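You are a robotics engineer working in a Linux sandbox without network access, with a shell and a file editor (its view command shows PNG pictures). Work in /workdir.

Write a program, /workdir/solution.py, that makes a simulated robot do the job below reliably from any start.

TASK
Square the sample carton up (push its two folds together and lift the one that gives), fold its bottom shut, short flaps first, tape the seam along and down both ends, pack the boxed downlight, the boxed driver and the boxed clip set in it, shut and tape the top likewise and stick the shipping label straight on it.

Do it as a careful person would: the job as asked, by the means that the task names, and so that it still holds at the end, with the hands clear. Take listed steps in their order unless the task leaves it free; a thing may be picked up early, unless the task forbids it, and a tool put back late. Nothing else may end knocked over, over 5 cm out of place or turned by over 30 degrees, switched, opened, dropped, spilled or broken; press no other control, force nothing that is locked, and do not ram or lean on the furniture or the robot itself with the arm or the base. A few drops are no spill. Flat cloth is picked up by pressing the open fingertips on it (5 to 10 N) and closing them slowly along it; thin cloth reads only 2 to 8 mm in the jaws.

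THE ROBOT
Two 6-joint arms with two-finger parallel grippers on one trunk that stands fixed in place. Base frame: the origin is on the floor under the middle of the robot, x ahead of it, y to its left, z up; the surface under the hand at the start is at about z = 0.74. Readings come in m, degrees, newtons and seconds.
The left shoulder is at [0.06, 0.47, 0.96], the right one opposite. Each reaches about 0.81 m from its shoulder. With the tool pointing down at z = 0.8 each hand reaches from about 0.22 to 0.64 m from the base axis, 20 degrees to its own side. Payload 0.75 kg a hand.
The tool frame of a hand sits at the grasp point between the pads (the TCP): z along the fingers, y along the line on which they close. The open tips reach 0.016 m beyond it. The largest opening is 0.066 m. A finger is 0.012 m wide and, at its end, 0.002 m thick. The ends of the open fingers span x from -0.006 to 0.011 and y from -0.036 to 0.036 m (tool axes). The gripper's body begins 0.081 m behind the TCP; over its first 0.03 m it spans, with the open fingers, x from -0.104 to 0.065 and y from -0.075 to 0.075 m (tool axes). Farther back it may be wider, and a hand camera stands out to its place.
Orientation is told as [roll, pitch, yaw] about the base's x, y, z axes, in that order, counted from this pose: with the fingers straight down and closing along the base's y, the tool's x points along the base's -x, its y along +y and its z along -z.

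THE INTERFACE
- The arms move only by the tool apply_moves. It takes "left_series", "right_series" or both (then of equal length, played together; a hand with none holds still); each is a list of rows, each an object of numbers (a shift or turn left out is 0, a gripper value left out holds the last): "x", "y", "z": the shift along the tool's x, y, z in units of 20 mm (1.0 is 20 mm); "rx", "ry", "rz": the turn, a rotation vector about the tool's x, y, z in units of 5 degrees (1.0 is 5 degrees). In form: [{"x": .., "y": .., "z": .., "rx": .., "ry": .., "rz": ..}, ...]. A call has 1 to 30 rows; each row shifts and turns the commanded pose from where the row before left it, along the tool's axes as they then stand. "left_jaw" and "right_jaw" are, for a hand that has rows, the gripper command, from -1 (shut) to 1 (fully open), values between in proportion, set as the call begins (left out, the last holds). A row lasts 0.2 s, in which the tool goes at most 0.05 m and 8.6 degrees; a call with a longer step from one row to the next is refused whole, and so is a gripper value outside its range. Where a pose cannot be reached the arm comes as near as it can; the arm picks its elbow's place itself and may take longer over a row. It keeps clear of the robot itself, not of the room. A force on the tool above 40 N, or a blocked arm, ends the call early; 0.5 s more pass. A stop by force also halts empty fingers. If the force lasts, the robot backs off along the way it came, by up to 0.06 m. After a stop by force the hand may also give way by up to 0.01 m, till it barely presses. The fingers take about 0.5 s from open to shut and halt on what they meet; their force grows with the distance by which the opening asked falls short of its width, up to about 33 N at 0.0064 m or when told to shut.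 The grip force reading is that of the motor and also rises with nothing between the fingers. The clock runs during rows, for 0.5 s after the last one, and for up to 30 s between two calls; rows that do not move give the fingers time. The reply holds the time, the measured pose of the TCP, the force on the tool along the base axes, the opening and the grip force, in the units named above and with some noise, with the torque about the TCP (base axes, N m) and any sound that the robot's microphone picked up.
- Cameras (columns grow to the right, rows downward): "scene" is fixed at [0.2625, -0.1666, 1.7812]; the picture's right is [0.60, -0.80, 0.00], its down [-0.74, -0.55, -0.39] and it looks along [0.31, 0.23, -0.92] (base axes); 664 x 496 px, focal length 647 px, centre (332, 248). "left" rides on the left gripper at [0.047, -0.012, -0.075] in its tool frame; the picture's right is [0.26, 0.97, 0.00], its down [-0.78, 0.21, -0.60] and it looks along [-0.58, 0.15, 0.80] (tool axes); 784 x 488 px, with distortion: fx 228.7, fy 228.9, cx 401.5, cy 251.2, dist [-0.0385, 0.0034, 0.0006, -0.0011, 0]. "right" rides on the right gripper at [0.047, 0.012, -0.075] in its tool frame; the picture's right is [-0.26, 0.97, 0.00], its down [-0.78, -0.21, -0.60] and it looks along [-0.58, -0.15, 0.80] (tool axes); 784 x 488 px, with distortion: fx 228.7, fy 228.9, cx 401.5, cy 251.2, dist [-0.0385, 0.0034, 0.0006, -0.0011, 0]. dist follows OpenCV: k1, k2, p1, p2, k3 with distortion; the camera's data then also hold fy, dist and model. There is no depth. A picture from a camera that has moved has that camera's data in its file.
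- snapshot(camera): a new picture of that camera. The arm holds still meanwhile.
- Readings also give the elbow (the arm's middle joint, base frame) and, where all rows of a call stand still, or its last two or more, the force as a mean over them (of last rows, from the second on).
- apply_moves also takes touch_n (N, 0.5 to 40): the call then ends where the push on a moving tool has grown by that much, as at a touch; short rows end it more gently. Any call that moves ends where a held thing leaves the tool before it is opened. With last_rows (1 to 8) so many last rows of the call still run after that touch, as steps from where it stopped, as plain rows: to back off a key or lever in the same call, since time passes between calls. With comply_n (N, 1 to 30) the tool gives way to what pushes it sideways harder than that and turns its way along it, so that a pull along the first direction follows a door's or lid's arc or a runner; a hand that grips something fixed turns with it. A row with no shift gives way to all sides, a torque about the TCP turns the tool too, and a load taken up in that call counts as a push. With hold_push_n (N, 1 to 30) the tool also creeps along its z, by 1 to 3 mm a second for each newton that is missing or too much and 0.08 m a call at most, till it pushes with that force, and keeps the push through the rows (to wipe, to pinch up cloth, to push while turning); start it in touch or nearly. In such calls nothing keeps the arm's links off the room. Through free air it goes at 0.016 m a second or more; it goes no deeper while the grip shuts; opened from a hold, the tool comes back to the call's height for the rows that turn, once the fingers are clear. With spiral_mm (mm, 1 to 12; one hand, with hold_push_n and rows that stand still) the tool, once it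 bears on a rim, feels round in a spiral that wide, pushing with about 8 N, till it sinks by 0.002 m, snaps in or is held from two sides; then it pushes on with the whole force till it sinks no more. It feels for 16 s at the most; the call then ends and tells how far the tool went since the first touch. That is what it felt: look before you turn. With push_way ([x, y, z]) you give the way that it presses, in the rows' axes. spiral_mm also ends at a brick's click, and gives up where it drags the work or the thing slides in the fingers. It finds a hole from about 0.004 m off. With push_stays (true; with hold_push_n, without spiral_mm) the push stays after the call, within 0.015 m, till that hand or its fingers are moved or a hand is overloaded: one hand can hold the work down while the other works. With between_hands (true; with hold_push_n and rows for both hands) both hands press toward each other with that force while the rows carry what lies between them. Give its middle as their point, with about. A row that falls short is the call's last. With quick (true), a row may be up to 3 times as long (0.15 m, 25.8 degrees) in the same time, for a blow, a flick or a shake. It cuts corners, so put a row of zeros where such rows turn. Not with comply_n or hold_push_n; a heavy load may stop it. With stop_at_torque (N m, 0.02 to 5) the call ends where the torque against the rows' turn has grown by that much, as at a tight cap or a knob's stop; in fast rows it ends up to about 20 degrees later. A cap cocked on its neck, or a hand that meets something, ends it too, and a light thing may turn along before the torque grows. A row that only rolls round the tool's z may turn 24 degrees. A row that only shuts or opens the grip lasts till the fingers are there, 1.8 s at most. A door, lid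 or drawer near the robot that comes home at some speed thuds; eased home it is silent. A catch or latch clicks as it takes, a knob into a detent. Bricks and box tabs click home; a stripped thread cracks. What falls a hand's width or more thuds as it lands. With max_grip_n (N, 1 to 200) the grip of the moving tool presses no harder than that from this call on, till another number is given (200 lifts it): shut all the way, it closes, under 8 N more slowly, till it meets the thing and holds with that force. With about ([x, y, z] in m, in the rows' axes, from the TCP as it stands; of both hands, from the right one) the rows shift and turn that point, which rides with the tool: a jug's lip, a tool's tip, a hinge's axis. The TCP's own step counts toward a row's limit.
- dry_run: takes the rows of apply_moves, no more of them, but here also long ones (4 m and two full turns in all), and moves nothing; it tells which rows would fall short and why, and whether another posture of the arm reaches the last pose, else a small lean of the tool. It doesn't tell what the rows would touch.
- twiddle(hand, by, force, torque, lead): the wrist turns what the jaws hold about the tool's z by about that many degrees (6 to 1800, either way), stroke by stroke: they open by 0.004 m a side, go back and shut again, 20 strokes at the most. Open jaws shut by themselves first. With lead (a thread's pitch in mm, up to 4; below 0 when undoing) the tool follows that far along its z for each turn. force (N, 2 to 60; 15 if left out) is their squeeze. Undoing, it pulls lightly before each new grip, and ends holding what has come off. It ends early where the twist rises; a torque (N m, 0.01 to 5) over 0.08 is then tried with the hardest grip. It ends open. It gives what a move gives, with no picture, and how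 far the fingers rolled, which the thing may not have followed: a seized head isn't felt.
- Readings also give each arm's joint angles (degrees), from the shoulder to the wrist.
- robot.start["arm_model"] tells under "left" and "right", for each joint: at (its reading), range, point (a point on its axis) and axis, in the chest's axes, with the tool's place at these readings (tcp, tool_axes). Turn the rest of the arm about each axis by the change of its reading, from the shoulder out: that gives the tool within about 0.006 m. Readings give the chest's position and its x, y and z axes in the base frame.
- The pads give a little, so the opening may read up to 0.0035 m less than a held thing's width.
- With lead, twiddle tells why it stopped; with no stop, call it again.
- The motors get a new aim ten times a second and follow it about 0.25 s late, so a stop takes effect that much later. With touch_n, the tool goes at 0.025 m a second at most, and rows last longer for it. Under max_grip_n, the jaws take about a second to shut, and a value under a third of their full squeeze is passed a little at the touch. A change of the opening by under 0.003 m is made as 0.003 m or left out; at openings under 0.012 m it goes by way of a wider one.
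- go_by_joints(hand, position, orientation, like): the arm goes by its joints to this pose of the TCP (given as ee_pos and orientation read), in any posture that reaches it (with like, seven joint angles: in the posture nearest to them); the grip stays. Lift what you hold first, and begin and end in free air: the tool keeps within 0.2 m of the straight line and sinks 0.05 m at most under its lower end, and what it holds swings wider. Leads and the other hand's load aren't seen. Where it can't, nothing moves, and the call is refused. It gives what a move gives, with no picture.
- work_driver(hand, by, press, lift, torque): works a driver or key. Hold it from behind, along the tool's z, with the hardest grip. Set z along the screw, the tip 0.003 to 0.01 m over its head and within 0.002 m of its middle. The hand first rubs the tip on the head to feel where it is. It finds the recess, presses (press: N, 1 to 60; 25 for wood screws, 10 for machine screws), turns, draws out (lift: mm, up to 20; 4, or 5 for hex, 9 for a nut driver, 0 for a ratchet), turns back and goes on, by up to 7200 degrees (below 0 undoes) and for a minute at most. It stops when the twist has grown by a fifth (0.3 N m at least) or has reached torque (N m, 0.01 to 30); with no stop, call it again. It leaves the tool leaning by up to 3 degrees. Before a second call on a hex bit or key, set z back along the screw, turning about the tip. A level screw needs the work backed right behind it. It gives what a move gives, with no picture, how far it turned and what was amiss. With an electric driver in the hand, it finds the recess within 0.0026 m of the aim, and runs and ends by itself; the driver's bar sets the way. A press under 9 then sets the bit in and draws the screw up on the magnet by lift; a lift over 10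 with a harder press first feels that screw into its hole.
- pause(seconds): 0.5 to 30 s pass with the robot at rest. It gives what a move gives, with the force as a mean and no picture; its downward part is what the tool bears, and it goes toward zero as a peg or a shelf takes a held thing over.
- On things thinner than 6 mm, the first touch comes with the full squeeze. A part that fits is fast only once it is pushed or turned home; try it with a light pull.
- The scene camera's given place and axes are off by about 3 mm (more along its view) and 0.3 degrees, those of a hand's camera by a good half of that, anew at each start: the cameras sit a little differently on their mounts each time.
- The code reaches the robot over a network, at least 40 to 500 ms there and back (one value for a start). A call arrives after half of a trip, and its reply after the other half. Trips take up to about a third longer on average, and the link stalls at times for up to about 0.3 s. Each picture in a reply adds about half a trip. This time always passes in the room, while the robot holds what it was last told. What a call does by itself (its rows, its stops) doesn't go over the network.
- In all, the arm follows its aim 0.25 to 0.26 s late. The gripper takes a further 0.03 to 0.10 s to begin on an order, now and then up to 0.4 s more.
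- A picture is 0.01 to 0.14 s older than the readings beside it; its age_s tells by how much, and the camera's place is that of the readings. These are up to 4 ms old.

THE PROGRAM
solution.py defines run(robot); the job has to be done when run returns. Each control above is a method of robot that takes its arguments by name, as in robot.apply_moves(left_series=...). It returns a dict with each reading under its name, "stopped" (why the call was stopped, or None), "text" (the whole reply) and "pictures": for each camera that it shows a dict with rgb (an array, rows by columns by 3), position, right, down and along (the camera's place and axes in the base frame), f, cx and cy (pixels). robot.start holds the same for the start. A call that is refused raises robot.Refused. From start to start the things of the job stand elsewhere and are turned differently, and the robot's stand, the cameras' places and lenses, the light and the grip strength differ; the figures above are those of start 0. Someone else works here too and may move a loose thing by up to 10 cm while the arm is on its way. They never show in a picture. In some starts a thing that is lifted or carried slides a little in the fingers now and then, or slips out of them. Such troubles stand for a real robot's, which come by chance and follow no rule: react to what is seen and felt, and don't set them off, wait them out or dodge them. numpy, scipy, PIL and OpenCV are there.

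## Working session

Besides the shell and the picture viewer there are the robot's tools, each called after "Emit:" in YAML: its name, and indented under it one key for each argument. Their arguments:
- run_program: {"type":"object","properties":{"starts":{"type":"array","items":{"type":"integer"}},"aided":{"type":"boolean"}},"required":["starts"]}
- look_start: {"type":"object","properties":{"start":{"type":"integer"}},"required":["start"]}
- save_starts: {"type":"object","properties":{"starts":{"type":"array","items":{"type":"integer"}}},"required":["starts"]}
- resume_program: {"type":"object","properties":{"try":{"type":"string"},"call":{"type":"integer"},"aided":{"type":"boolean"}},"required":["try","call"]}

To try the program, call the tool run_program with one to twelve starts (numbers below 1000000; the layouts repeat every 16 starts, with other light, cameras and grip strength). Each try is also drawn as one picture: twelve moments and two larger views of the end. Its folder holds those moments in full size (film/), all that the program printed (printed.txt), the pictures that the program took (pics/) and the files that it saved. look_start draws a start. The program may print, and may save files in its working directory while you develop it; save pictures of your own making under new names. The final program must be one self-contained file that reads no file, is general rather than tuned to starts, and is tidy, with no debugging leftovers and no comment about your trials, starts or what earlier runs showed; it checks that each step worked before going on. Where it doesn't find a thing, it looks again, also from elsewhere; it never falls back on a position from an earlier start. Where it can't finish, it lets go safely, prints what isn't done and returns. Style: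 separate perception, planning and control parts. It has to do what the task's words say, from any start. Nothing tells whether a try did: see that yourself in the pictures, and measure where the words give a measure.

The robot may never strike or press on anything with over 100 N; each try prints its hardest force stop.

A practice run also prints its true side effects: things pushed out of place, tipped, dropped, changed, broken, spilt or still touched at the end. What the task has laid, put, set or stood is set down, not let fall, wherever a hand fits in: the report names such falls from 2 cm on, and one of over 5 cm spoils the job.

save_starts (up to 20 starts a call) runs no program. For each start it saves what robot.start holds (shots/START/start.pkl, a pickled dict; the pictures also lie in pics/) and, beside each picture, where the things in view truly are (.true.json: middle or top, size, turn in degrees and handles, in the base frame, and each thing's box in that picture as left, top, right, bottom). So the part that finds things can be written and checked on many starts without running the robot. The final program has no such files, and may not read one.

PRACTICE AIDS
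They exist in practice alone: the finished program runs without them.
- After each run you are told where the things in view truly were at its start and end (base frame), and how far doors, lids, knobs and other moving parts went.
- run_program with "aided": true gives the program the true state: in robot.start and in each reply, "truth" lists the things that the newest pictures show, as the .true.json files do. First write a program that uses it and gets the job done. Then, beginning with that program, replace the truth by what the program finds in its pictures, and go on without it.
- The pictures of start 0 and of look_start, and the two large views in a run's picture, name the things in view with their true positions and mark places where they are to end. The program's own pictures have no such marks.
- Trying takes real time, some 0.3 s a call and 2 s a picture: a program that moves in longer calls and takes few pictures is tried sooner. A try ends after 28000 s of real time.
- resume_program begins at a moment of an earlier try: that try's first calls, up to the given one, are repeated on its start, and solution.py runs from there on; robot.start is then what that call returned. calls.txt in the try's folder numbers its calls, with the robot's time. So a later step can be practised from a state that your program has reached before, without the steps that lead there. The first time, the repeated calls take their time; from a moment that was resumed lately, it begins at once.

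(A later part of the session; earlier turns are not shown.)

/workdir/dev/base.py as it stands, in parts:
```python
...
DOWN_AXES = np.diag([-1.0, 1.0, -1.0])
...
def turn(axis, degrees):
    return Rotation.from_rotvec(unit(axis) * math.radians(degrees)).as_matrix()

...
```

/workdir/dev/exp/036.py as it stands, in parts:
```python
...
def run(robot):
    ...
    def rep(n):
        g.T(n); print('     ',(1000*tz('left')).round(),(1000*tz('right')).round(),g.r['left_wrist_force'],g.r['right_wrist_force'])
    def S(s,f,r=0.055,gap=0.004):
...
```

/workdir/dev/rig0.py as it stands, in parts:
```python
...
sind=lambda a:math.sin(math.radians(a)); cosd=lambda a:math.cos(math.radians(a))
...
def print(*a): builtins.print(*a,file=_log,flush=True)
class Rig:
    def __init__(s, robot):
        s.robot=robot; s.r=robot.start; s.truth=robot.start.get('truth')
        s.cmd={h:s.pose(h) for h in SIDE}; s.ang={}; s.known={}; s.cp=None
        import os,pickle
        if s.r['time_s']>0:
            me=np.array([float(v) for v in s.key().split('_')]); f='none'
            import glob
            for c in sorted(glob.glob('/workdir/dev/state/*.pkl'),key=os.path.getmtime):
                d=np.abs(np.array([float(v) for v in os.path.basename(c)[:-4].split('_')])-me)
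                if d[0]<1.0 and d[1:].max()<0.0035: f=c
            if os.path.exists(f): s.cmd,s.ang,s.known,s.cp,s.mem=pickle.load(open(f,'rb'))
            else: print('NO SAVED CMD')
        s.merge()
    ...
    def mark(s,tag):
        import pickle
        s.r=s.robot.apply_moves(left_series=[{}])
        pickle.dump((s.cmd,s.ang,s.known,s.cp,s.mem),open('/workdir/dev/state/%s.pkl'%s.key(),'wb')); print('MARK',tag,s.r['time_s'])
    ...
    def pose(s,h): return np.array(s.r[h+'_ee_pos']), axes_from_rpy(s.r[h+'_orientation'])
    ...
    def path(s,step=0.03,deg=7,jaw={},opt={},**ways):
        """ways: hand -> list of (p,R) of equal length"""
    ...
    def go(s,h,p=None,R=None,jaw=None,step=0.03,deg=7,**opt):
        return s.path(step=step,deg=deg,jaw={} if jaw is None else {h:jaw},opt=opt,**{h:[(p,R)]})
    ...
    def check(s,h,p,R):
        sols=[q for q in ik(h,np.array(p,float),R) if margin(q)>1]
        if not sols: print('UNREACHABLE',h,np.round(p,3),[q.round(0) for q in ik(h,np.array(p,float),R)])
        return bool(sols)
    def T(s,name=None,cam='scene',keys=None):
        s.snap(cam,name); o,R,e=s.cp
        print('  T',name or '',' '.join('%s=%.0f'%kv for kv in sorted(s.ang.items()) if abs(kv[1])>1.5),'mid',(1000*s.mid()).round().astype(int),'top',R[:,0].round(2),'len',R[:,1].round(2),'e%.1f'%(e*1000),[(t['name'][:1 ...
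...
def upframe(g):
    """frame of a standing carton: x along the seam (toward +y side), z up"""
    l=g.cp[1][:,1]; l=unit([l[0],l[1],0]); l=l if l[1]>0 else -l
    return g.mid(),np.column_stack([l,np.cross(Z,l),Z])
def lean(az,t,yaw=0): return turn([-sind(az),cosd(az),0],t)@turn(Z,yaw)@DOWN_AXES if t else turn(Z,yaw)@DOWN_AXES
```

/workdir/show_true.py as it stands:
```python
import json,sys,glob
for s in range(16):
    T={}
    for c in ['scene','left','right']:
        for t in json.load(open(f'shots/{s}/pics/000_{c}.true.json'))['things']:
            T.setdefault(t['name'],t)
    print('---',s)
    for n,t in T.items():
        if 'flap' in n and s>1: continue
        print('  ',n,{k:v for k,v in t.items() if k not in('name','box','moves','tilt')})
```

```bash
cd /workdir; ls runs/039_start11 runs/039_start11/pics | head -40; cat runs/039_start11/log.txt; cat dev/out.sh dev/mont.py; python3 show_true.py 2>/dev/null | head -50
```

```text
runs/039_start11:
a.pkl
a.png
b30.pkl
b30.png
calls.txt
f40.pkl
f40.png
f70.pkl
f70.png
film
film.png
log.txt
out.pkl
out.png
pics
pinch.pkl
pinch.png
printed.txt
rel.pkl
rel.png
solution.py

runs/039_start11/pics:
138_scene.json
138_scene.png
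142_scene.json
142_scene.png
144_scene.json
144_scene.png
147_scene.json
147_scene.png
150_scene.json
150_scene.png
153_scene.json
153_scene.png
155_scene.json
155_scene.png
  T a lb=107 rb=101 th=88 mid [395 -50 876] top [-0.  0. -1.] len [-0.82  0.57  0.  ] e0.5 
  T pinch lb=107 rb=101 th=88 mid [397 -51 877] top [-0.  0. -1.] len [-0.83  0.56  0.  ] e0.5 
      [ 88. -88.  97.] [-3. -6. 21.] [-2.4, 3.1, 0.3] [-0.9, -2.6, 1.2] 0.0637
  T f40 bb=32 lb=106 rb=101 th=88 mid [399 -53 876] top [-0. -0. -1.] len [-0.83  0.56 -0.  ] e0.6 
      [ 84. -63.  90.] [-6. -6. 21.] [-1.0, 8.2, 4.9] [-1.6, -3.0, -0.1] 0.0637
  T out bb=33 ft=2 lb=83 rb=88 th=88 mid [396 -58 877] top [ 0.01 -0.01 -1.  ] len [-0.83  0.56 -0.01] e0.5 
      [ 85. -57.  90.] [-44. 142. 157.] [-1.4, 4.7, 2.8] [2.1, 3.6, 1.4] 0.0655
MARK pinch40 269.9
  T f70 bb=53 lb=86 rb=89 th=88 mid [388 -71 886] top [ 0.07  0.07 -1.  ] len [-0.81  0.58 -0.02] e0.5 
      [ 83. -24.  92.] [-44. 144. 156.] [-3.5, 2.8, 18.7] [2.3, 2.4, 1.3] 0.0655
  T b30 bb=25 ft=2 lb=82 rb=87 th=89 mid [392 -68 876] top [-0. -0. -1.] len [-0.82  0.58  0.  ] e0.5 
      [ 85. -56.  85.] [-44. 144. 156.] [1.4, -4.9, -0.1] [2.8, 2.0, 0.8] 0.0655
  T rel bb=25 ft=2 lb=82 rb=87 th=89 mid [392 -68 876] top [-0. -0. -1.] len [-0.82  0.58  0.  ] e0.5 
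      [135. -37. 126.] [-44. 144. 156.] [2.2, -5.6, -1.2] [2.3, 2.6, 1.9] 0.0655
MARK one long 280.6
#!/bin/bash
d=$(ls -d /workdir/runs/${1:-}* | tail -1); echo $d
python3 - $d ${2:-170} <<'P'
import sys,re
d=sys.argv[1]; calls=[l.split() for l in open(d+'/calls.txt')]
for l in open(d+'/log.txt'):
    l=l.rstrip().replace('np.float64','')
    if l.startswith('MARK'):
        t=l.split()[-1]; l+=' call '+','.join(c[0] for c in calls if c[1]==t and c[3]=='apply_moves')
    l=re.sub(r'\[ +','[',re.sub(r' +',' ',l)); print(l[:int(sys.argv[2])])
P
import sys,glob,os
from PIL import Image,ImageDraw
# usage: mont.py run cols scale [crop=x0,y0,x1,y1] names...
run=sorted(glob.glob('/workdir/runs/%s*'%('' if sys.argv[1]=='last' else sys.argv[1])))[-1]
cols=int(sys.argv[2]); sc=float(sys.argv[3]); crop=None; ims=[]
for a in sys.argv[4:]:
    if a.startswith('crop='): crop=None if a=='crop=' else tuple(map(int,a[5:].split(','))); continue
    for f in sorted(glob.glob(f'{run}/{a}.png'),key=os.path.getmtime):
        if f.endswith('film.png') and a!='film': continue
        im=Image.open(f).convert('RGB')
        if crop: im=im.crop(crop)
        im=im.resize((int(im.width*sc),int(im.height*sc)),Image.BICUBIC); ImageDraw.Draw(im).text((3,3),os.path.basename(f)[:-4],fill=(255,255,0)); ims.append(im)
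w=max(i.width for i in ims); h=max(i.height for i in ims)
o=Image.new('RGB',(w*min(cols,len(ims)),h*((len(ims)+cols-1)//cols)))
for i,im in enumerate(ims): o.paste(im,((i%cols)*w,(i//cols)*h))
o.save('/workdir/pics/m.png'); print(run,o.size)
--- 0
   boxed downlight {'centre': [0.659, 0.42, 0.761], 'size': [0.165, 0.055, 0.042], 'yaw': 134.0, 'foot_top_z': [0.74, 0.782]}
   sample carton inside {'top': [0.43, 0.081, 0.828], 'size': [0.228, 0.158], 'yaw': -90.0}
   boxed driver {'centre': [0.39, 0.306, 0.756], 'size': [0.12, 0.046, 0.032], 'yaw': -177.0, 'foot_top_z': [0.74, 0.772]}
   boxed clip set {'centre': [0.688, 0.228, 0.755], 'size': [0.075, 0.05, 0.03], 'yaw': -43.0, 'foot_top_z': [0.74, 0.77]}
   shipping label {'centre': [0.71, -0.204, 0.815], 'size': [0.076, 0.114, 0.0], 'yaw': -90.0, 'foot_top_z': [0.814, 0.816]}
   sample carton back bottom flap {'centre': [0.381, -0.089, 0.752], 'handles': [[0.346, -0.128, 0.752]], 'axis': [0.0, -1.0, 0.0], 'pivot': [0.424, -0.089, 0.752], 'now': 0.0, 'shut_open': [90.0, 0.0]}
   sample carton back wall {'centre': [0.475, -0.089, 0.752], 'axis': [-1.0, 0.0, 0.0], 'pivot': [0.475, -0.209, 0.75], 'now': 178.0, 'shut_open': [90.0, 0.0]}
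   sample carton front bottom flap {'centre': [0.381, 0.081, 0.742], 'handles': [[0.346, 0.12, 0.742]], 'axis': [0.0, 1.0, 0.0], 'pivot': [0.424, 0.081, 0.742], 'now': 0.0, 'shut_open': [90.0, 0.0]}
   sample carton left bottom flap {'centre': [0.385, 0.116, 0.749], 'handles': [[0.35, 0.089, 0.75]], 'axis': [0.0, -1.0, 0.03], 'pivot': [0.428, 0.116, 0.749], 'now': 0.0, 'shut_open': [90.0, 0.0]}
   sample carton left wall {'centre': [0.475, 0.116, 0.749], 'axis': [-1.0, 0.0, 0.0], 'pivot': [0.475, 0.031, 0.75], 'now': 2.0, 'shut_open': [90.0, 0.0]}
   sample carton back top flap {'centre': [0.569, -0.089, 0.752], 'handles': [[0.604, -0.089, 0.752]], 'axis': [0.0, 1.0, 0.0], 'pivot': [0.526, -0.089, 0.752], 'now': 0.0, 'shut_open': [90.0, 0.0]}
   sample carton front top flap {'centre': [0.569, 0.081, 0.742], 'handles': [[0.604, 0.081, 0.742]], 'axis': [0.0, -1.0, 0.0], 'pivot': [0.526, 0.081, 0.742], 'now': 0.0, 'shut_open': [90.0, 0.0]}
   sample carton left top flap {'centre': [0.565, 0.116, 0.749], 'handles': [[0.6, 0.116, 0.749]], 'axis': [0.0, 1.0, -0.03], 'pivot': [0.522, 0.116, 0.749], 'now': 0.0, 'shut_open': [90.0, 0.0]}
   red tape gun {'centre': [0.499, -0.357, 0.769], 'size': [0.307, 0.125, 0.058], 'yaw': 5.0, 'foot_top_z': [0.74, 0.798], 'handles': [[0.407, -0.382, 0.769]]}
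--- 1
   sample carton {'centre': [0.471, 0.014, 0.742], 'size': [0.24, 0.101, 0.004], 'yaw': -125.0, 'foot_top_z': [0.74, 0.743]}
   boxed downlight {'centre': [0.456, 0.383, 0.761], 'size': [0.165, 0.055, 0.042], 'yaw': -96.0, 'foot_top_z': [0.74, 0.782]}
   sample carton inside {'top': [0.434, 0.04, 0.828], 'size': [0.228, 0.158], 'yaw': -125.0}
   boxed driver {'centre': [0.34, 0.224, 0.756], 'size': [0.12, 0.046, 0.032], 'yaw': 52.0, 'foot_top_z': [0.74, 0.772]}
   boxed clip set {'centre': [0.237, 0.282, 0.755], 'size': [0.075, 0.05, 0.03], 'yaw': -101.0, 'foot_top_z': [0.74, 0.77]}
   shipping label {'centre': [0.686, -0.228, 0.815], 'size': [0.076, 0.114, 0.0], 'yaw': -74.0, 'foot_top_z': [0.814, 0.816]}
   sample carton back bottom flap {'centre': [0.296, -0.071, 0.752], 'handles': [[0.245, -0.083, 0.752]], 'axis': [-0.57, -0.82, 0.0], 'pivot': [0.332, -0.096, 0.752], 'now': 0.0, 'shut_open': [90.0, 0.0]}
   sample carton right bottom flap {'centre': [0.279, -0.102, 0.745], 'handles': [[0.266, -0.06, 0.744]], 'axis': [0.57, 0.82, -0.03], 'pivot': [0.315, -0.127, 0.745], 'now': -0.0, 'shut_open': [90.0, 0.0]}
   sample carton left bottom flap {'centre': [0.417, 0.094, 0.749], 'handles': [[0.373, 0.092, 0.75]], 'axis': [-0.57, -0.82, 0.03], 'pivot': [0.452, 0.07, 0.749], 'now': 0.0, 'shut_open': [90.0, 0.0]}
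   sample carton back wall {'centre': [0.373, -0.125, 0.752], 'axis': [-0.82, 0.57, 0.0], 'pivot': [0.304, -0.223, 0.75], 'now': 178.0, 'shut_open': [90.0, 0.0]}
   sample carton front bottom flap {'centre': [0.394, 0.068, 0.742], 'handles': [[0.388, 0.12, 0.742]], 'axis': [0.57, 0.82, 0.0], 'pivot': [0.429, 0.043, 0.742], 'now': 0.0, 'shut_open': [90.0, 0.0]}
   sample carton back top flap {'centre': [0.45, -0.179, 0.752], 'handles': [[0.478, -0.199, 0.752]], 'axis': [0.57, 0.82, 0.0], 'pivot': [0.414, -0.154, 0.752], 'now': 0.0, 'shut_open': [90.0, 0.0]}
   sample carton left wall {'centre': [0.491, 0.043, 0.749], 'axis': [-0.82, 0.57, 0.0], 'pivot': [0.442, -0.027, 0.75], 'now': 2.0, 'shut_open': [90.0, 0.0]}
   sample carton front top flap {'centre': [0.547, -0.04, 0.742], 'handles': [[0.576, -0.06, 0.742]], 'axis': [-0.57, -0.82, 0.0], 'pivot': [0.512, -0.015, 0.742], 'now': 0.0, 'shut_open': [90.0, 0.0]}
   sample carton left top flap {'centre': [0.564, -0.009, 0.749], 'handles': [[0.593, -0.029, 0.749]], 'axis': [0.57, 0.82, -0.03], 'pivot': [0.529, 0.016, 0.749], 'now': 0.0, 'shut_open': [90.0, 0.0]}
--- 2
   sample carton {'centre': [0.375, -0.019, 0.742], 'size': [0.24, 0.101, 0.004], 'yaw': -90.0, 'foot_top_z': [0.74, 0.743]}
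   boxed downlight {'centre': [0.459, 0.278, 0.761], 'size': [0.165, 0.055, 0.042], 'yaw': -105.0, 'foot_top_z': [0.74, 0.782]}
   sample carton inside {'top': [0.33, -0.019, 0.828], 'size': [0.228, 0.158], 'yaw': -90.0}
   boxed driver {'centre': [0.582, -0.021, 0.756], 'size': [0.12, 0.046, 0.032], 'yaw': 45.0, 'foot_top_z': [0.74, 0.772]}
   boxed clip set {'centre': [0.221, 0.209, 0.755], 'size': [0.075, 0.05, 0.03], 'yaw': -92.0, 'foot_top_z': [0.74, 0.77]}
   shipping label {'centre': [0.61, -0.304, 0.815], 'size': [0.076, 0.114, 0.0], 'yaw': -90.0, 'foot_top_z': [0.814, 0.816]}
   sample carton left wall {'centre': [0.375, 0.016, 0.749], 'axis': [-1.0, 0.0, 0.0], 'pivot': [0.375, -0.069, 0.75], 'now': 2.0, 'shut_open': [90.0, 0.0]}
   sample carton back wall {'centre': [0.375, -0.189, 0.752], 'axis': [-1.0, 0.0, 0.0], 'pivot': [0.375, -0.309, 0.75], 'now': 178.0, 'shut_open': [90.0, 0.0]}
   leaflet {'centre': [0.764, 0.056, 0.873], 'size': [0.42, 0.193, 0.265], 'yaw': -90.0, 'foot_top_z': [0.74, 1.005]}
   red tape gun {'centre': [0.399, -0.457, 0.769], 'size': [0.307, 0.125, 0.058], 'yaw': 5.0, 'foot_top_z': [0.74, 0.798], 'handles': [[0.307, -0.482, 0.769]]}
--- 3
   sample carton {'centre': [0.375, -0.019, 0.742], 'size': [0.24, 0.101, 0.004], 'yaw': -90.0, 'foot_top_z': [0.74, 0.743]}
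   boxed downlight {'centre': [0.511, 0.307, 0.761], 'size': [0.165, 0.055, 0.042], 'yaw': -18.0, 'foot_top_z': [0.74, 0.782]}
   sample carton inside {'top': [0.33, -0.019, 0.828], 'size': [0.228, 0.158], 'yaw': -90.0}
   boxed driver {'centre': [0.406, 0.17, 0.756], 'size': [0.12, 0.046, 0.032], 'yaw': 120.0, 'foot_top_z': [0.74, 0.772]}
   boxed clip set {'centre': [0.256, 0.273, 0.755], 'size': [0.075, 0.05, 0.03], 'yaw': -83.0, 'foot_top_z': [0.74, 0.77]}
   shipping label {'centre': [0.61, -0.304, 0.815], 'size': [0.076, 0.114, 0.0], 'yaw': -90.0, 'foot_top_z': [0.814, 0.816]}
   sample carton back wall {'centre': [0.375, -0.189, 0.752], 'axis': [-1.0, 0.0, 0.0], 'pivot': [0.375, -0.309, 0.75], 'now': 178.0, 'shut_open': [90.0, 0.0]}
```

View /workdir/start0/pics/000_scene.png

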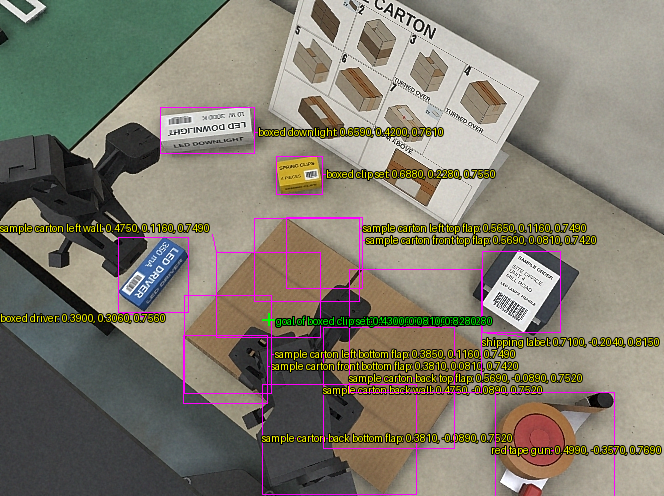

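```bash
cd /workdir
cp solution.py dev/exp/039.py
cat > solution.py <<'E'
import sys; sys.path.insert(0,'/workdir/dev')
from rig0 import *
@safe
def run(robot):
    g=Rig(robot); D=DOWN_AXES; tip=np.array([0,0,0.015])
    g.T('a'); m,F=upframe(g)
    tz=lambda h:((g.pose(h)[0]+g.pose(h)[1]@tip-m)@F)
    def rep(n):
        g.T(n); print('     ',(1000*tz('left')).round(),(1000*tz('right')).round(),g.r['left_wrist_force'],g.r['right_wrist_force'])
    def Lg(s,f,r=0.06,gap=0.004):
        R=lean(110,38,10) if s<0 else lean(240,35,0)
        return (m+F@[0,s*(0.085-r*sind(f)+gap*cosd(f)),0.0505+r*cosd(f)+gap*sind(f)]-R@tip,R)
    def both(fs,step=0.008,**k): g.path(step=step,jaw={'left':-1,'right':-1},left=[Lg(-1,f,**k) for f in fs],right=[Lg(1,f,**k) for f in fs])
    g.go('left',g.cmd['left'][0]+Z*0.05)
    both([0],0.03,gap=0.03,r=0.13); both([0],0.02,gap=0.025)
    both(range(0,41,10)); rep('l40'); both(range(50,71,10)); rep('l70'); both([80,90]); rep('l90'); both([100]); rep('l100'); g.mark('l100')
    g.r=robot.pause(seconds=30); g.r=robot.pause(seconds=30); rep('lhold')
    both(range(90,29,-10)); both([30],0.02,gap=0.08); rep('lrel'); g.mark('roof')
E
```

```text
(no output)
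```

Emit:
resume_program:
  try: "039_start11"
  call: 125
  aided: true

```text
start 11: the program ran to its end; ended at 362 s after 20 calls; force stops 0; side effects: order back bottom is still touched; picture: runs/040_start11/film.png
truly, at the start (base frame, m): sample carton middle [0.378, 0.009, 0.742], turned -102.0 degrees; boxed downlight middle [0.495, 0.324, 0.761], turned -60.0 degrees; sample carton inside top [0.334, 0.018, 0.828], turned -102.0 degrees; boxed driver middle [0.305, 0.422, 0.756], turned 6.0 degrees; boxed clip set middle [0.321, 0.292, 0.755], turned -37.0 degrees; shipping label middle [0.66, -0.255, 0.815], turned -91.0 degrees; sample carton back wall middle [0.343, -0.158, 0.752], turned to 178.0 degrees (shut 90.0, open 0.0); sample carton back bottom flap middle [0.251, -0.138, 0.752], turned to 0.0 degrees (shut 90.0, open 0.0); sample carton left wall middle [0.385, 0.043, 0.749], turned to 2.0 degrees (shut 90.0, open 0.0); sample carton back top flap middle [0.434, -0.177, 0.752], turned to 0.0 degrees (shut 90.0, open 0.0); sample carton front bottom flap middle [0.286, 0.028, 0.742], turned to 0.0 degrees (shut 90.0, open 0.0); sample carton left bottom flap middle [0.297, 0.062, 0.749], turned to 0.0 degrees (shut 90.0, open 0.0); sample carton front top flap middle [0.469, -0.011, 0.742], turned to 0.0 degrees (shut 90.0, open 0.0); sample carton left top flap middle [0.473, 0.024, 0.749], turned to 0.0 degrees (shut 90.0, open 0.0); leaflet middle [0.727, 0.136, 0.873], turned -86.0 degrees; red tape gun middle [0.428, -0.428, 0.769], turned -16.0 degrees
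truly, at the end (base frame, m): sample carton middle [0.382, -0.063, 0.898], turned -37.0 degrees; boxed downlight middle [0.495, 0.324, 0.761], turned -60.0 degrees; sample carton inside top [0.438, 0.011, 0.93], turned -37.0 degrees; boxed driver middle [0.305, 0.422, 0.756], turned 6.0 degrees; boxed clip set middle [0.321, 0.292, 0.755], turned -37.0 degrees; shipping label middle [0.66, -0.255, 0.815], turned -91.0 degrees; sample carton back bottom flap middle [0.481, 0.058, 0.96], turned to 40.7 degrees (shut 90.0, open 0.0); sample carton left bottom flap middle [0.377, 0.056, 0.936], turned to 84.2 degrees (shut 90.0, open 0.0); sample carton front bottom flap middle [0.391, -0.052, 0.991], turned to 0.8 degrees (shut 90.0, open 0.0); sample carton right bottom flap middle [0.504, -0.037, 0.933], turned to 88.6 degrees (shut 90.0, open 0.0); sample carton back wall middle [0.491, 0.07, 0.873], turned to 92.1 degrees (shut 90.0, open 0.0); sample carton left wall middle [0.34, 0.078, 0.886], turned to 87.9 degrees (shut 90.0, open 0.0); sample carton right wall middle [0.534, -0.07, 0.886], turned to 87.9 degrees (shut 90.0, open 0.0); sample carton back top flap middle [0.48, 0.056, 0.782], turned to 7.2 degrees (shut 90.0, open 0.0); sample carton left top flap middle [0.332, 0.068, 0.797], turned to -0.4 degrees (shut 90.0, open 0.0); sample carton front top flap middle [0.374, -0.074, 0.805], turned to -0.5 degrees (shut 90.0, open 0.0)
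truly, parts that move: sample carton back wall turns from 90 (shut) to 0 (open) degrees: 178 at the start, 91.3 to 178 on the way, 92.1 at the end; sample carton back bottom flap turns from 90 (shut) to 0 (open) degrees: 0 at the start, -1.5 to 83.2 on the way, 40.7 at the end; sample carton left wall turns from 90 (shut) to 0 (open) degrees: 2 at the start, 2 to 88.7 on the way, 87.9 at the end; sample carton back top flap turns from 90 (shut) to 0 (open) degrees: 0 at the start, 0 to 17.5 on the way, 7.2 at the end; sample carton front bottom flap turns from 90 (shut) to 0 (open) degrees: 0 at the start, -1.3 to 9.3 on the way, 0.8 at the end; sample carton left bottom flap turns from 90 (shut) to 0 (open) degrees: 0 at the start, 0 to 106.8 on the way, 84.2 at the end; sample carton front top flap turns from 90 (shut) to 0 (open) degrees: 0 at the start, -4.7 to 8.8 on the way, -0.5 at the end; sample carton left top flap turns from 90 (shut) to 0 (open) degrees: 0 at the start, -0.4 to 0 on the way, -0.4 at the end
```

```bash
cd /workdir; dev/out.sh; python3 dev/mont.py last 3 1 crop=150,100,520,420 a l40 l70 l90 l100 lrel
```

```text
/workdir/runs/040_start11
 T a bb=25 ft=2 lb=82 rb=87 th=89 mid [392 -68 876] top [-0. -0. -1.] len [-0.82 0.58 0. ] e0.5
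 T l40 bb=28 bt=11 fb=9 ft=-3 lb=82 rb=87 th=89 mid [405 -50 876] top [-0. -0.01 -1. ] len [-0.82 0.58 -0. ] e0.5
 [-12. -98. 96.] [-3. 63. 88.] [2.9, 13.9, 5.9] [-11.0, -14.8, 5.6]
 T l70 bb=44 bt=18 ft=-3 lb=84 rb=89 th=88 mid [416 -31 874] top [-0.01 -0.02 -1. ] len [-0.79 0.61 -0. ] e0.5
 [-27. -104. 91.] [0. 47. 62.] [10.3, 9.7, 13.6] [-15.8, -18.3, 9.1]
 T l90 bb=72 bt=7 ft=-2 lb=88 rb=89 th=88 mid [423 -15 876] top [-0. -0. -1.] len [-0.79 0.61 -0. ] e0.5
 [2. -23. 51.] [1. 32. 48.] [-0.1, -1.3, 4.8] [-4.3, -4.6, 4.4]
 T l100 bb=80 bt=10 ft=-4 lb=89 rb=90 th=88 mid [426 -12 876] top [-0. -0.01 -1. ] len [-0.8 0.61 0. ] e0.5
 [1. -26. 41.] [-0. 26. 48.] [-0.3, 1.2, 4.5] [-2.2, -2.6, 8.4]
MARK l100 295.2 call 138
 T lhold bb=83 bt=10 ft=-5 lb=89 rb=90 th=88 mid [427 -11 876] top [-0. -0.01 -1. ] len [-0.8 0.61 -0. ] e0.4
 [2. -26. 35.] [0. 25. 48.] [1.0, 1.0, 4.5] [-0.8, 0.0, 8.7]
 T lrel bb=41 bt=7 lb=84 rb=89 th=88 mid [437 5 886] top [-0.09 -0.12 -0.99] len [-0.8 0.6 0. ] e0.4
 [3. -123. 113.] [1. 124. 134.] [-0.7, -0.3, -2.7] [2.6, 2.9, 0.2]
MARK roof 362.5 call 145
/workdir/runs/040_start11 (1110, 640)
```

View /workdir/pics/m.png

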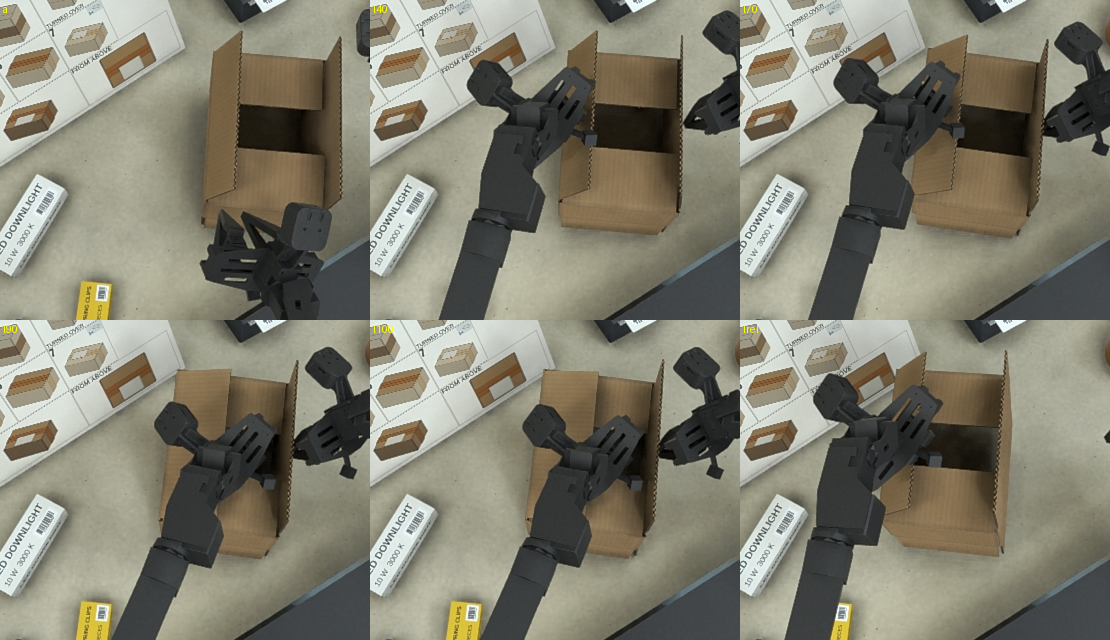

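```bash
cd /workdir
cat > solution.py <<'E'
import sys; sys.path.insert(0,'/workdir/dev')
from rig0 import *
@safe
def run(robot):
    g=Rig(robot); D=DOWN_AXES; tip=np.array([0,0,0.015])
    g.T('a'); m,F=upframe(g)
    tz=lambda h:((g.pose(h)[0]+g.pose(h)[1]@tip-m)@F)
    def rep(n):
        g.T(n); print('     ',(1000*tz('left')).round(),(1000*tz('right')).round(),g.r['left_wrist_force'],g.r['right_wrist_force'])
    def Lg(s,f,r=0.06,gap=0.004):
        R=lean(110,38,10) if s<0 else lean(240,35,0)
        return (m+F@[0,s*(0.085-r*sind(f)+gap*cosd(f)),0.0505+r*cosd(f)+gap*sind(f)]-R@tip,R)
    def both(fs,step=0.008,**k): g.path(step=step,jaw={'left':-1,'right':-1},left=[Lg(-1,f,**k) for f in fs],right=[Lg(1,f,**k) for f in fs])
    g.go('left',g.cmd['left'][0]+Z*0.05)
    both([0],0.03,gap=0.03,r=0.13); both([0],0.02,gap=0.025); both([0])
    g.path(step=0.008,left=[Lg(-1,f) for f in range(10,61,10)]); rep('l60')
    g.path(step=0.008,left=[Lg(-1,f) for f in range(70,111,10)]); rep('l110')
    m,F=upframe(g)
    g.path(step=0.008,right=[Lg(1,f) for f in range(0,41,10)]); rep('r40')
    g.path(step=0.008,right=[Lg(1,f) for f in range(50,71,10)]); rep('r70')
    g.path(step=0.008,right=[Lg(1,f) for f in range(80,111,10)]); rep('r110'); g.mark('both')
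E
```

```text
(no output)
```

Emit:
resume_program:
  try: "039_start11"
  call: 125
  aided: true

```text
start 11: the program ran to its end; ended at 303 s after 16 calls; force stops 1, the hardest at 40 N; side effects: order is still touched; order back bottom is still touched; order front bottom is still touched; order back is still touched; picture: runs/041_start11/film.png
truly, at the start (base frame, m): sample carton middle [0.378, 0.009, 0.742], turned -102.0 degrees; boxed downlight middle [0.495, 0.324, 0.761], turned -60.0 degrees; sample carton inside top [0.334, 0.018, 0.828], turned -102.0 degrees; boxed driver middle [0.305, 0.422, 0.756], turned 6.0 degrees; boxed clip set middle [0.321, 0.292, 0.755], turned -37.0 degrees; shipping label middle [0.66, -0.255, 0.815], turned -91.0 degrees; sample carton back wall middle [0.343, -0.158, 0.752], turned to 178.0 degrees (shut 90.0, open 0.0); sample carton back bottom flap middle [0.251, -0.138, 0.752], turned to 0.0 degrees (shut 90.0, open 0.0); sample carton left wall middle [0.385, 0.043, 0.749], turned to 2.0 degrees (shut 90.0, open 0.0); sample carton back top flap middle [0.434, -0.177, 0.752], turned to 0.0 degrees (shut 90.0, open 0.0); sample carton front bottom flap middle [0.286, 0.028, 0.742], turned to 0.0 degrees (shut 90.0, open 0.0); sample carton left bottom flap middle [0.297, 0.062, 0.749], turned to 0.0 degrees (shut 90.0, open 0.0); sample carton front top flap middle [0.469, -0.011, 0.742], turned to 0.0 degrees (shut 90.0, open 0.0); sample carton left top flap middle [0.473, 0.024, 0.749], turned to 0.0 degrees (shut 90.0, open 0.0); leaflet middle [0.727, 0.136, 0.873], turned -86.0 degrees; red tape gun middle [0.428, -0.428, 0.769], turned -16.0 degrees
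truly, at the end (base frame, m): sample carton middle [0.371, -0.106, 0.876], turned -38.0 degrees; boxed downlight middle [0.495, 0.324, 0.761], turned -60.0 degrees; sample carton inside top [0.425, -0.038, 0.92], turned -38.0 degrees; boxed driver middle [0.305, 0.422, 0.756], turned 6.0 degrees; boxed clip set middle [0.321, 0.292, 0.755], turned -37.0 degrees; shipping label middle [0.66, -0.255, 0.815], turned -91.0 degrees; sample carton front bottom flap middle [0.376, -0.099, 0.969], turned to 10.3 degrees (shut 90.0, open 0.0); sample carton back wall middle [0.479, 0.03, 0.874], turned to 90.1 degrees (shut 90.0, open 0.0); sample carton back bottom flap middle [0.467, 0.015, 0.963], turned to 28.2 degrees (shut 90.0, open 0.0); sample carton left bottom flap middle [0.364, 0.011, 0.926], turned to 84.8 degrees (shut 90.0, open 0.0); sample carton right bottom flap middle [0.487, -0.087, 0.926], turned to 84.8 degrees (shut 90.0, open 0.0); sample carton front top flap middle [0.368, -0.11, 0.783], turned to -3.8 degrees (shut 90.0, open 0.0); sample carton right wall middle [0.52, -0.114, 0.875], turned to 89.9 degrees (shut 90.0, open 0.0); sample carton left wall middle [0.329, 0.037, 0.875], turned to 89.9 degrees (shut 90.0, open 0.0); sample carton left top flap middle [0.328, 0.037, 0.785], turned to -0.5 degrees (shut 90.0, open 0.0); leaflet middle [0.727, 0.136, 0.873], turned -86.0 degrees
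truly, parts that move: sample carton back wall turns from 90 (shut) to 0 (open) degrees: 178 at the start, 90.1 to 178 on the way, 90.1 at the end; sample carton back bottom flap turns from 90 (shut) to 0 (open) degrees: 0 at the start, 0 to 28.2 on the way, 28.2 at the end; sample carton left wall turns from 90 (shut) to 0 (open) degrees: 2 at the start, 2 to 89.9 on the way, 89.9 at the end; sample carton back top flap turns from 90 (shut) to 0 (open) degrees: 0 at the start, -4.8 to 8.6 on the way, 8.6 at the end; sample carton front bottom flap turns from 90 (shut) to 0 (open) degrees: 0 at the start, -1.3 to 22.6 on the way, 10.3 at the end; sample carton left bottom flap turns from 90 (shut) to 0 (open) degrees: 0 at the start, 0 to 84.8 on the way, 84.8 at the end; sample carton front top flap turns from 90 (shut) to 0 (open) degrees: 0 at the start, -3.8 to 2.4 on the way, -3.8 at the end; sample carton left top flap turns from 90 (shut) to 0 (open) degrees: 0 at the start, -0.5 to 0 on the way, -0.5 at the end
```

```bash
cd /workdir; dev/out.sh; python3 dev/mont.py last 3 1 crop=150,100,520,420 l60 l110 r40 r70 r110
```

```text
/workdir/runs/041_start11
 T a bb=25 ft=2 lb=82 rb=87 th=89 mid [392 -68 876] top [-0. -0. -1.] len [-0.82 0.58 0. ] e0.5
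 T l60 bb=27 fb=8 ft=2 lb=82 rb=87 th=89 mid [386 -76 876] top [0. -0. -1.] len [-0.82 0.57 -0. ] e0.7
 [-10. -73. 80.] [-1. 96. 100.] [3.3, 7.8, 4.5] [-3.8, -6.0, 0.8]
 T l110 bb=21 bt=-5 fb=20 ft=2 lb=83 rb=83 th=90 mid [378 -86 876] top [-0. -0. -1.] len [-0.8 0.61 0. ] e0.5
 [-18. -76. 39.] [-1. 97. 99.] [6.1, 7.7, 9.1] [-4.6, -8.3, 2.6]
 T r40 bb=22 bt=-5 fb=23 lb=83 rb=83 th=90 mid [385 -76 876] top [-0. -0. -1.] len [-0.78 0.62 0. ] e0.5
 [-18. -110. 36.] [-2. 65. 86.] [6.9, 13.9, 9.1] [-13.5, -17.5, 6.9]
STOPPED stopped in row 6 (right hand): the force on the tool passed its limit at 40 N (the readings are from after the stop); the commanded pose is now the measured one
 T r70 bb=27 bt=-5 fb=19 lb=84 rb=84 th=90 mid [403 -59 877] top [-0.02 -0.03 -1. ] len [-0.78 0.62 -0. ] e0.4
 [-21. -135. 32.] [-2. 42. 86.] [-0.4, 4.0, 2.8] [-0.6, -1.9, 1.9]
 T r110 bb=28 bt=-5 fb=10 ft=-4 lb=85 rb=85 th=90 mid [425 -39 875] top [-0.01 -0.01 -1. ] len [-0.78 0.62 0. ] e0.5
 [-27. -166. 32.] [-2. 25. 48.] [5.2, 7.3, 0.7] [-6.0, -9.0, 14.4]
MARK both 302.8 call 141
/workdir/runs/041_start11 (1110, 640)
```

```bash
cd /workdir
cat > solution.py <<'E'
import sys; sys.path.insert(0,'/workdir/dev')
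from rig0 import *
@safe
def run(robot):
    g=Rig(robot); D=DOWN_AXES; tip=np.array([0,0,0.015])
    g.T('a'); m,F=upframe(g)
    tz=lambda h:((g.pose(h)[0]+g.pose(h)[1]@tip-m)@F)
    def rep(n):
        g.T(n); print('     ',(1000*tz('left')).round(),(1000*tz('right')).round(),g.r['left_wrist_force'],g.r['right_wrist_force'])
    g.go('left',g.cmd['left'][0]-Z*0.004)
    g.go('right',g.cmd['right'][0]+F@[0,0.04,0.03]); g.go('right',g.cmd['right'][0]+Z*0.09); rep('b'); m,F=upframe(g)
    R=F@turn(Y,-25)@turn(Z,180)@D
    def Fk(f,r=0.06,gap=0.004,up=0):
        return (m+F@[-0.04,0.085-r*sind(f)+gap*cosd(f)-0.033,0.0505+r*cosd(f)+gap*sind(f)+up]-R@tip,R)
    g.check('right',*Fk(0,gap=0.03,up=0.05))
    R=F@turn(Y,-25)@D
    g.path(jaw={'right':1},right=[Fk(0,gap=0.03,up=0.05),Fk(0,gap=0.03)]); rep('c')
    g.path(step=0.008,right=[Fk(f) for f in range(0,41,10)]); rep('r40')
    g.path(step=0.008,right=[Fk(f) for f in range(50,71,10)]); rep('r70')
    g.path(step=0.008,right=[Fk(f) for f in range(80,91,10)]+[Fk(90,up=-0.004)]); rep('r90'); g.mark('both')
E
```

```text
(no output)
```

Emit:
resume_program:
  try: "040_start11"
  call: 138
  aided: true

```text
start 11: the program ran to its end; ended at 304 s after 7 calls; force stops 0; side effects: order back bottom is still touched; picture: runs/042_start11/film.png
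truly, at the start (base frame, m): sample carton middle [0.378, 0.009, 0.742], turned -102.0 degrees; boxed downlight middle [0.495, 0.324, 0.761], turned -60.0 degrees; sample carton inside top [0.334, 0.018, 0.828], turned -102.0 degrees; boxed driver middle [0.305, 0.422, 0.756], turned 6.0 degrees; boxed clip set middle [0.321, 0.292, 0.755], turned -37.0 degrees; shipping label middle [0.66, -0.255, 0.815], turned -91.0 degrees; sample carton back wall middle [0.343, -0.158, 0.752], turned to 178.0 degrees (shut 90.0, open 0.0); sample carton back bottom flap middle [0.251, -0.138, 0.752], turned to 0.0 degrees (shut 90.0, open 0.0); sample carton left wall middle [0.385, 0.043, 0.749], turned to 2.0 degrees (shut 90.0, open 0.0); sample carton back top flap middle [0.434, -0.177, 0.752], turned to 0.0 degrees (shut 90.0, open 0.0); sample carton front bottom flap middle [0.286, 0.028, 0.742], turned to 0.0 degrees (shut 90.0, open 0.0); sample carton left bottom flap middle [0.297, 0.062, 0.749], turned to 0.0 degrees (shut 90.0, open 0.0); sample carton front top flap middle [0.469, -0.011, 0.742], turned to 0.0 degrees (shut 90.0, open 0.0); sample carton left top flap middle [0.473, 0.024, 0.749], turned to 0.0 degrees (shut 90.0, open 0.0); leaflet middle [0.727, 0.136, 0.873], turned -86.0 degrees; red tape gun middle [0.428, -0.428, 0.769], turned -16.0 degrees
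truly, at the end (base frame, m): sample carton middle [0.371, -0.079, 0.876], turned -37.0 degrees; boxed downlight middle [0.495, 0.324, 0.761], turned -60.0 degrees; sample carton inside top [0.424, -0.01, 0.921], turned -37.0 degrees; boxed driver middle [0.305, 0.422, 0.756], turned 6.0 degrees; boxed clip set middle [0.321, 0.292, 0.755], turned -37.0 degrees; shipping label middle [0.66, -0.255, 0.815], turned -91.0 degrees; sample carton front bottom flap middle [0.372, -0.079, 0.97], turned to 0.8 degrees (shut 90.0, open 0.0); sample carton back bottom flap middle [0.455, 0.021, 0.931], turned to 83.8 degrees (shut 90.0, open 0.0); sample carton left bottom flap middle [0.363, 0.035, 0.923], turned to 89.2 degrees (shut 90.0, open 0.0); sample carton right bottom flap middle [0.489, -0.059, 0.923], turned to 89.6 degrees (shut 90.0, open 0.0); sample carton back wall middle [0.481, 0.055, 0.875], turned to 91.9 degrees (shut 90.0, open 0.0); sample carton left wall middle [0.329, 0.062, 0.876], turned to 88.1 degrees (shut 90.0, open 0.0); sample carton right wall middle [0.523, -0.086, 0.876], turned to 88.1 degrees (shut 90.0, open 0.0); sample carton front top flap middle [0.37, -0.081, 0.783], turned to -1.4 degrees (shut 90.0, open 0.0); sample carton back top flap middle [0.476, 0.049, 0.782], turned to 9.6 degrees (shut 90.0, open 0.0); sample carton left top flap middle [0.328, 0.062, 0.786], turned to -0.4 degrees (shut 90.0, open 0.0)
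truly, parts that move: sample carton back wall turns from 90 (shut) to 0 (open) degrees: 178 at the start, 91.3 to 178 on the way, 91.9 at the end; sample carton back bottom flap turns from 90 (shut) to 0 (open) degrees: 0 at the start, 0 to 83.8 on the way, 83.8 at the end; sample carton left wall turns from 90 (shut) to 0 (open) degrees: 2 at the start, 2 to 88.7 on the way, 88.1 at the end; sample carton back top flap turns from 90 (shut) to 0 (open) degrees: 0 at the start, 0 to 17.5 on the way, 9.6 at the end; sample carton front bottom flap turns from 90 (shut) to 0 (open) degrees: 0 at the start, -1.3 to 9.3 on the way, 0.8 at the end; sample carton left bottom flap turns from 90 (shut) to 0 (open) degrees: 0 at the start, 0 to 89.2 on the way, 89.2 at the end; sample carton front top flap turns from 90 (shut) to 0 (open) degrees: 0 at the start, -4.6 to 2.2 on the way, -1.4 at the end; sample carton left top flap turns from 90 (shut) to 0 (open) degrees: 0 at the start, -0.4 to 0 on the way, -0.4 at the end
```

```bash
cd /workdir; dev/out.sh; python3 dev/mont.py last 3 1 crop=150,100,520,420 b c r40 r70 r90
```

```text
/workdir/runs/042_start11
 T a bb=80 bt=10 ft=-5 lb=89 rb=90 th=88 mid [426 -11 876] top [-0. -0. -1.] len [-0.8 0.61 -0. ] e0.6
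 T b bb=83 bt=10 lb=89 rb=90 th=88 mid [426 -12 876] top [-0. -0. -1.] len [-0.79 0.61 -0. ] e0.5
 [-5. 42. 38.] [-6. 136. 145.] [0.8, -0.8, 6.4] [0.1, 0.8, -1.2]
 T c bb=84 bt=10 lb=89 rb=90 th=88 mid [426 -12 876] top [-0. -0. -1.] len [-0.79 0.61 0. ] e0.5
 [-4. 42. 36.] [-42. 84. 95.] [-2.0, 0.1, 3.6] [6.7, 4.5, 1.8]
OUT OF REACH right 7 12 [0.441 -0.068 0.998]
EXIT
/workdir/runs/042_start11 (740, 320)
```

```bash
cd /workdir; ls pics; ls runs/012* runs/013* runs/014* runs/015* | head -80; cat dev/st2.py; cat runs/015*/solution.py
```

```text
all0.png
all1.png
layouts.png
m.png
runs/012_start11:
calls.txt
film
film.png
leaf0.pkl
leaf0.png
leaf1.pkl
leaf1.png
leaf2.pkl
leaf2.png
leaf3.pkl
leaf3.png
log.txt
pics
printed.txt
solution.py

runs/013_start11:
calls.txt
film
film.png
gun0.pkl
gun0.png
gun1.pkl
gun1.png
gun2.pkl
gun2.png
gun3.pkl
gun3.png
gun4.pkl
gun4.png
gun5.pkl
gun5.png
gun6.pkl
gun6.png
gun7.pkl
gun7.png
log.txt
pics
printed.txt
solution.py

runs/014_start11:
ar.pkl
ar.png
br.pkl
br.png
calls.txt
cr.pkl
cr.png
d.pkl
d.png
dr.pkl
dr.png
er.pkl
er.png
film
film.png
log.txt
pics
printed.txt
solution.py

runs/015_start11:
a.pkl
a.png
b.pkl
b.png
c0.pkl
c0.png
c1.pkl
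c1.png
c2.pkl
c2.png
calls.txt
d.pkl
d.png
film
film.png
log.txt
import sys; sys.path.insert(0,'/workdir/dev')
from search_tape import *
import search_tape as S
for flip in (0,1):
  for psi in (0,25):
    for ang in (160,145,130):
        row=''
        for c in ((0.38,0),(0.44,0),(0.38,-0.07),(0.44,-0.07)):
            r=[score([(p,R@turn(Z,180*flip)) for p,R in poses(c,ang,z,psi)]) for z in (0.191,0.108)]
            row+=' |  ----------- ' if None in r else ' | m%3.0f s%2.0f r%.2f b%d'%(min(x[0] for x in r),min(x[1] for x in r),max(x[2] for x in r),r[0][3])
        print(flip,psi,ang,row)
for flip in (0,1):
    print(np.array(score([(p,R@turn(Z,180*flip)) for p,R in poses((0.42,-0.04),145,0.191,0)])[4]).round())
import sys; sys.path.insert(0,'/workdir/dev')
from rig0 import *
ROLLER=np.array([0.1425,-0.0515,0])
def run(robot):
    g=Rig(robot); D=DOWN_AXES
    Rg=turn(Y,-30)@D; pg=np.array([-0.064,-0.015,-0.010])
    def rel(tag):
        g.snap('left',tag); t=g.thing('red tape gun'); p,R=g.pose('right')
        G=R@Rg.T; 
        if t: print(tag,'centre off',((np.array(t['centre'])-(p-G@pg))@G*1000).round(),'handle off',((np.array(t['handles'][0])-(p+G@(np.array([-0.094,-0.017,0])-pg)))@G*1000).round(),t['yaw'],t['tilt'],[x for x in g.truth if 'tape' in x['name'] and 'gun' not in x['name']],'roller',(1000*(p+G@(ROLLER-pg))).round())
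        g.say(tag,['right'])
    def gun(P,phi):
        G=turn(Y,phi)@np.column_stack([X,Z,-Y]); return P+G@(pg-ROLLER),G@Rg
    g.go('left',g.cmd['left'][0]+Z*0.04)
    g.go('left',np.array([0.40,0.0,0.79]),turn(Z,-90)@turn(Y,-35)@D); g.touch('left',-Z); g.go('left',g.cmd['left'][0]-Z*0.004); g.say('l',['left'],q=True)
    P=np.array([0.46,-0.13,0.79])
    g.go('right',*gun(P,60)); rel('a')
    g.touch('right',-Z,0.05,6); rel('b')
    p,R=g.cmd['right']; g.go('right',p-Z*0.002)
    for i in range(3):
        g.go('right',g.cmd['right'][0]-X*0.04,step=0.008); rel('c%d'%i)
    g.snap('scene','s1')
    g.go('right',g.cmd['right'][0]+np.array([-0.03,0,0.03]),step=0.008); rel('d')
```

```bash
cd /workdir; python3 dev/mont.py 013 2 1.0 crop=130,40,680,440 gun0 gun2 gun4 gun6; cat dev/search_tape.py
```

```text
/workdir/runs/013_start11 (1100, 800)
import sys; sys.path.insert(0,'/workdir/dev')
from base import *
ROLLER=np.array([0.1425,-0.0515,0]); pg=np.array([-0.047,-0.017,-0.008])
def poses(c,ang,ztop,psi,ph=(120,95,60,25)):
    F=turn(Z,ang-180); Rg=turn(Y,-psi)@DOWN_AXES; out=[]
    pts=[(0.15,-0.045,ph[0]),(0.135,0.0,ph[0]),(0.12,0.011,ph[1]),(0.06,0.011,(2*ph[1]+ph[2])/3),(0,0.011,(ph[1]+2*ph[2])/3),(-0.12,0.011,ph[2]),(-0.135,0,ph[3]),(-0.135,-0.05,ph[3]),(-0.17,-0.05,ph[3]+15)]
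    for x,z,phi in pts:
        G=F@turn(Y,phi)@np.column_stack([X,Z,-Y]); P=np.array([c[0],c[1],0.74+ztop])+F@[x,0,z]
        out.append((P+G@(pg-ROLLER),G@Rg))
    return out
def score(ps):
    best=None
    for b in (0,1):
        q=None; m=1e9; sing=1e9; reach=0; qs=[]
        for p,R in ps:
            s=ik('right',p,R)
            if not s: return None
            q2=s[b] if q is None else min(s,key=lambda v:np.abs(wrap(v-q)).sum())
            if q is not None: q2=q+wrap(q2-q)
            q=q2; qs.append(q); m=min(m,margin(q)); sing=min(sing,abs(q[4])); reach=max(reach,np.linalg.norm(p-R[:,2]*HAND-shoulder('right')))
        if best is None or m>best[0]: best=(m,sing,reach,b,qs)
    return best
if __name__=='__main__':
  for psi in (0,30,45):
    for ang in (200,180,160,140,120):
        row=''
        for c in ((0.36,0),(0.42,0),(0.48,0),(0.36,-0.08),(0.42,-0.08),(0.48,-0.08)):
            r=[score(poses(c,ang,z,psi)) for z in (0.191,0.108)]
            row+=' |  ----------- ' if None in r else ' | m%3.0f s%2.0f r%.2f'%(min(x[0] for x in r),min(x[1] for x in r),max(x[2] for x in r))
        print(psi,ang,row)
```

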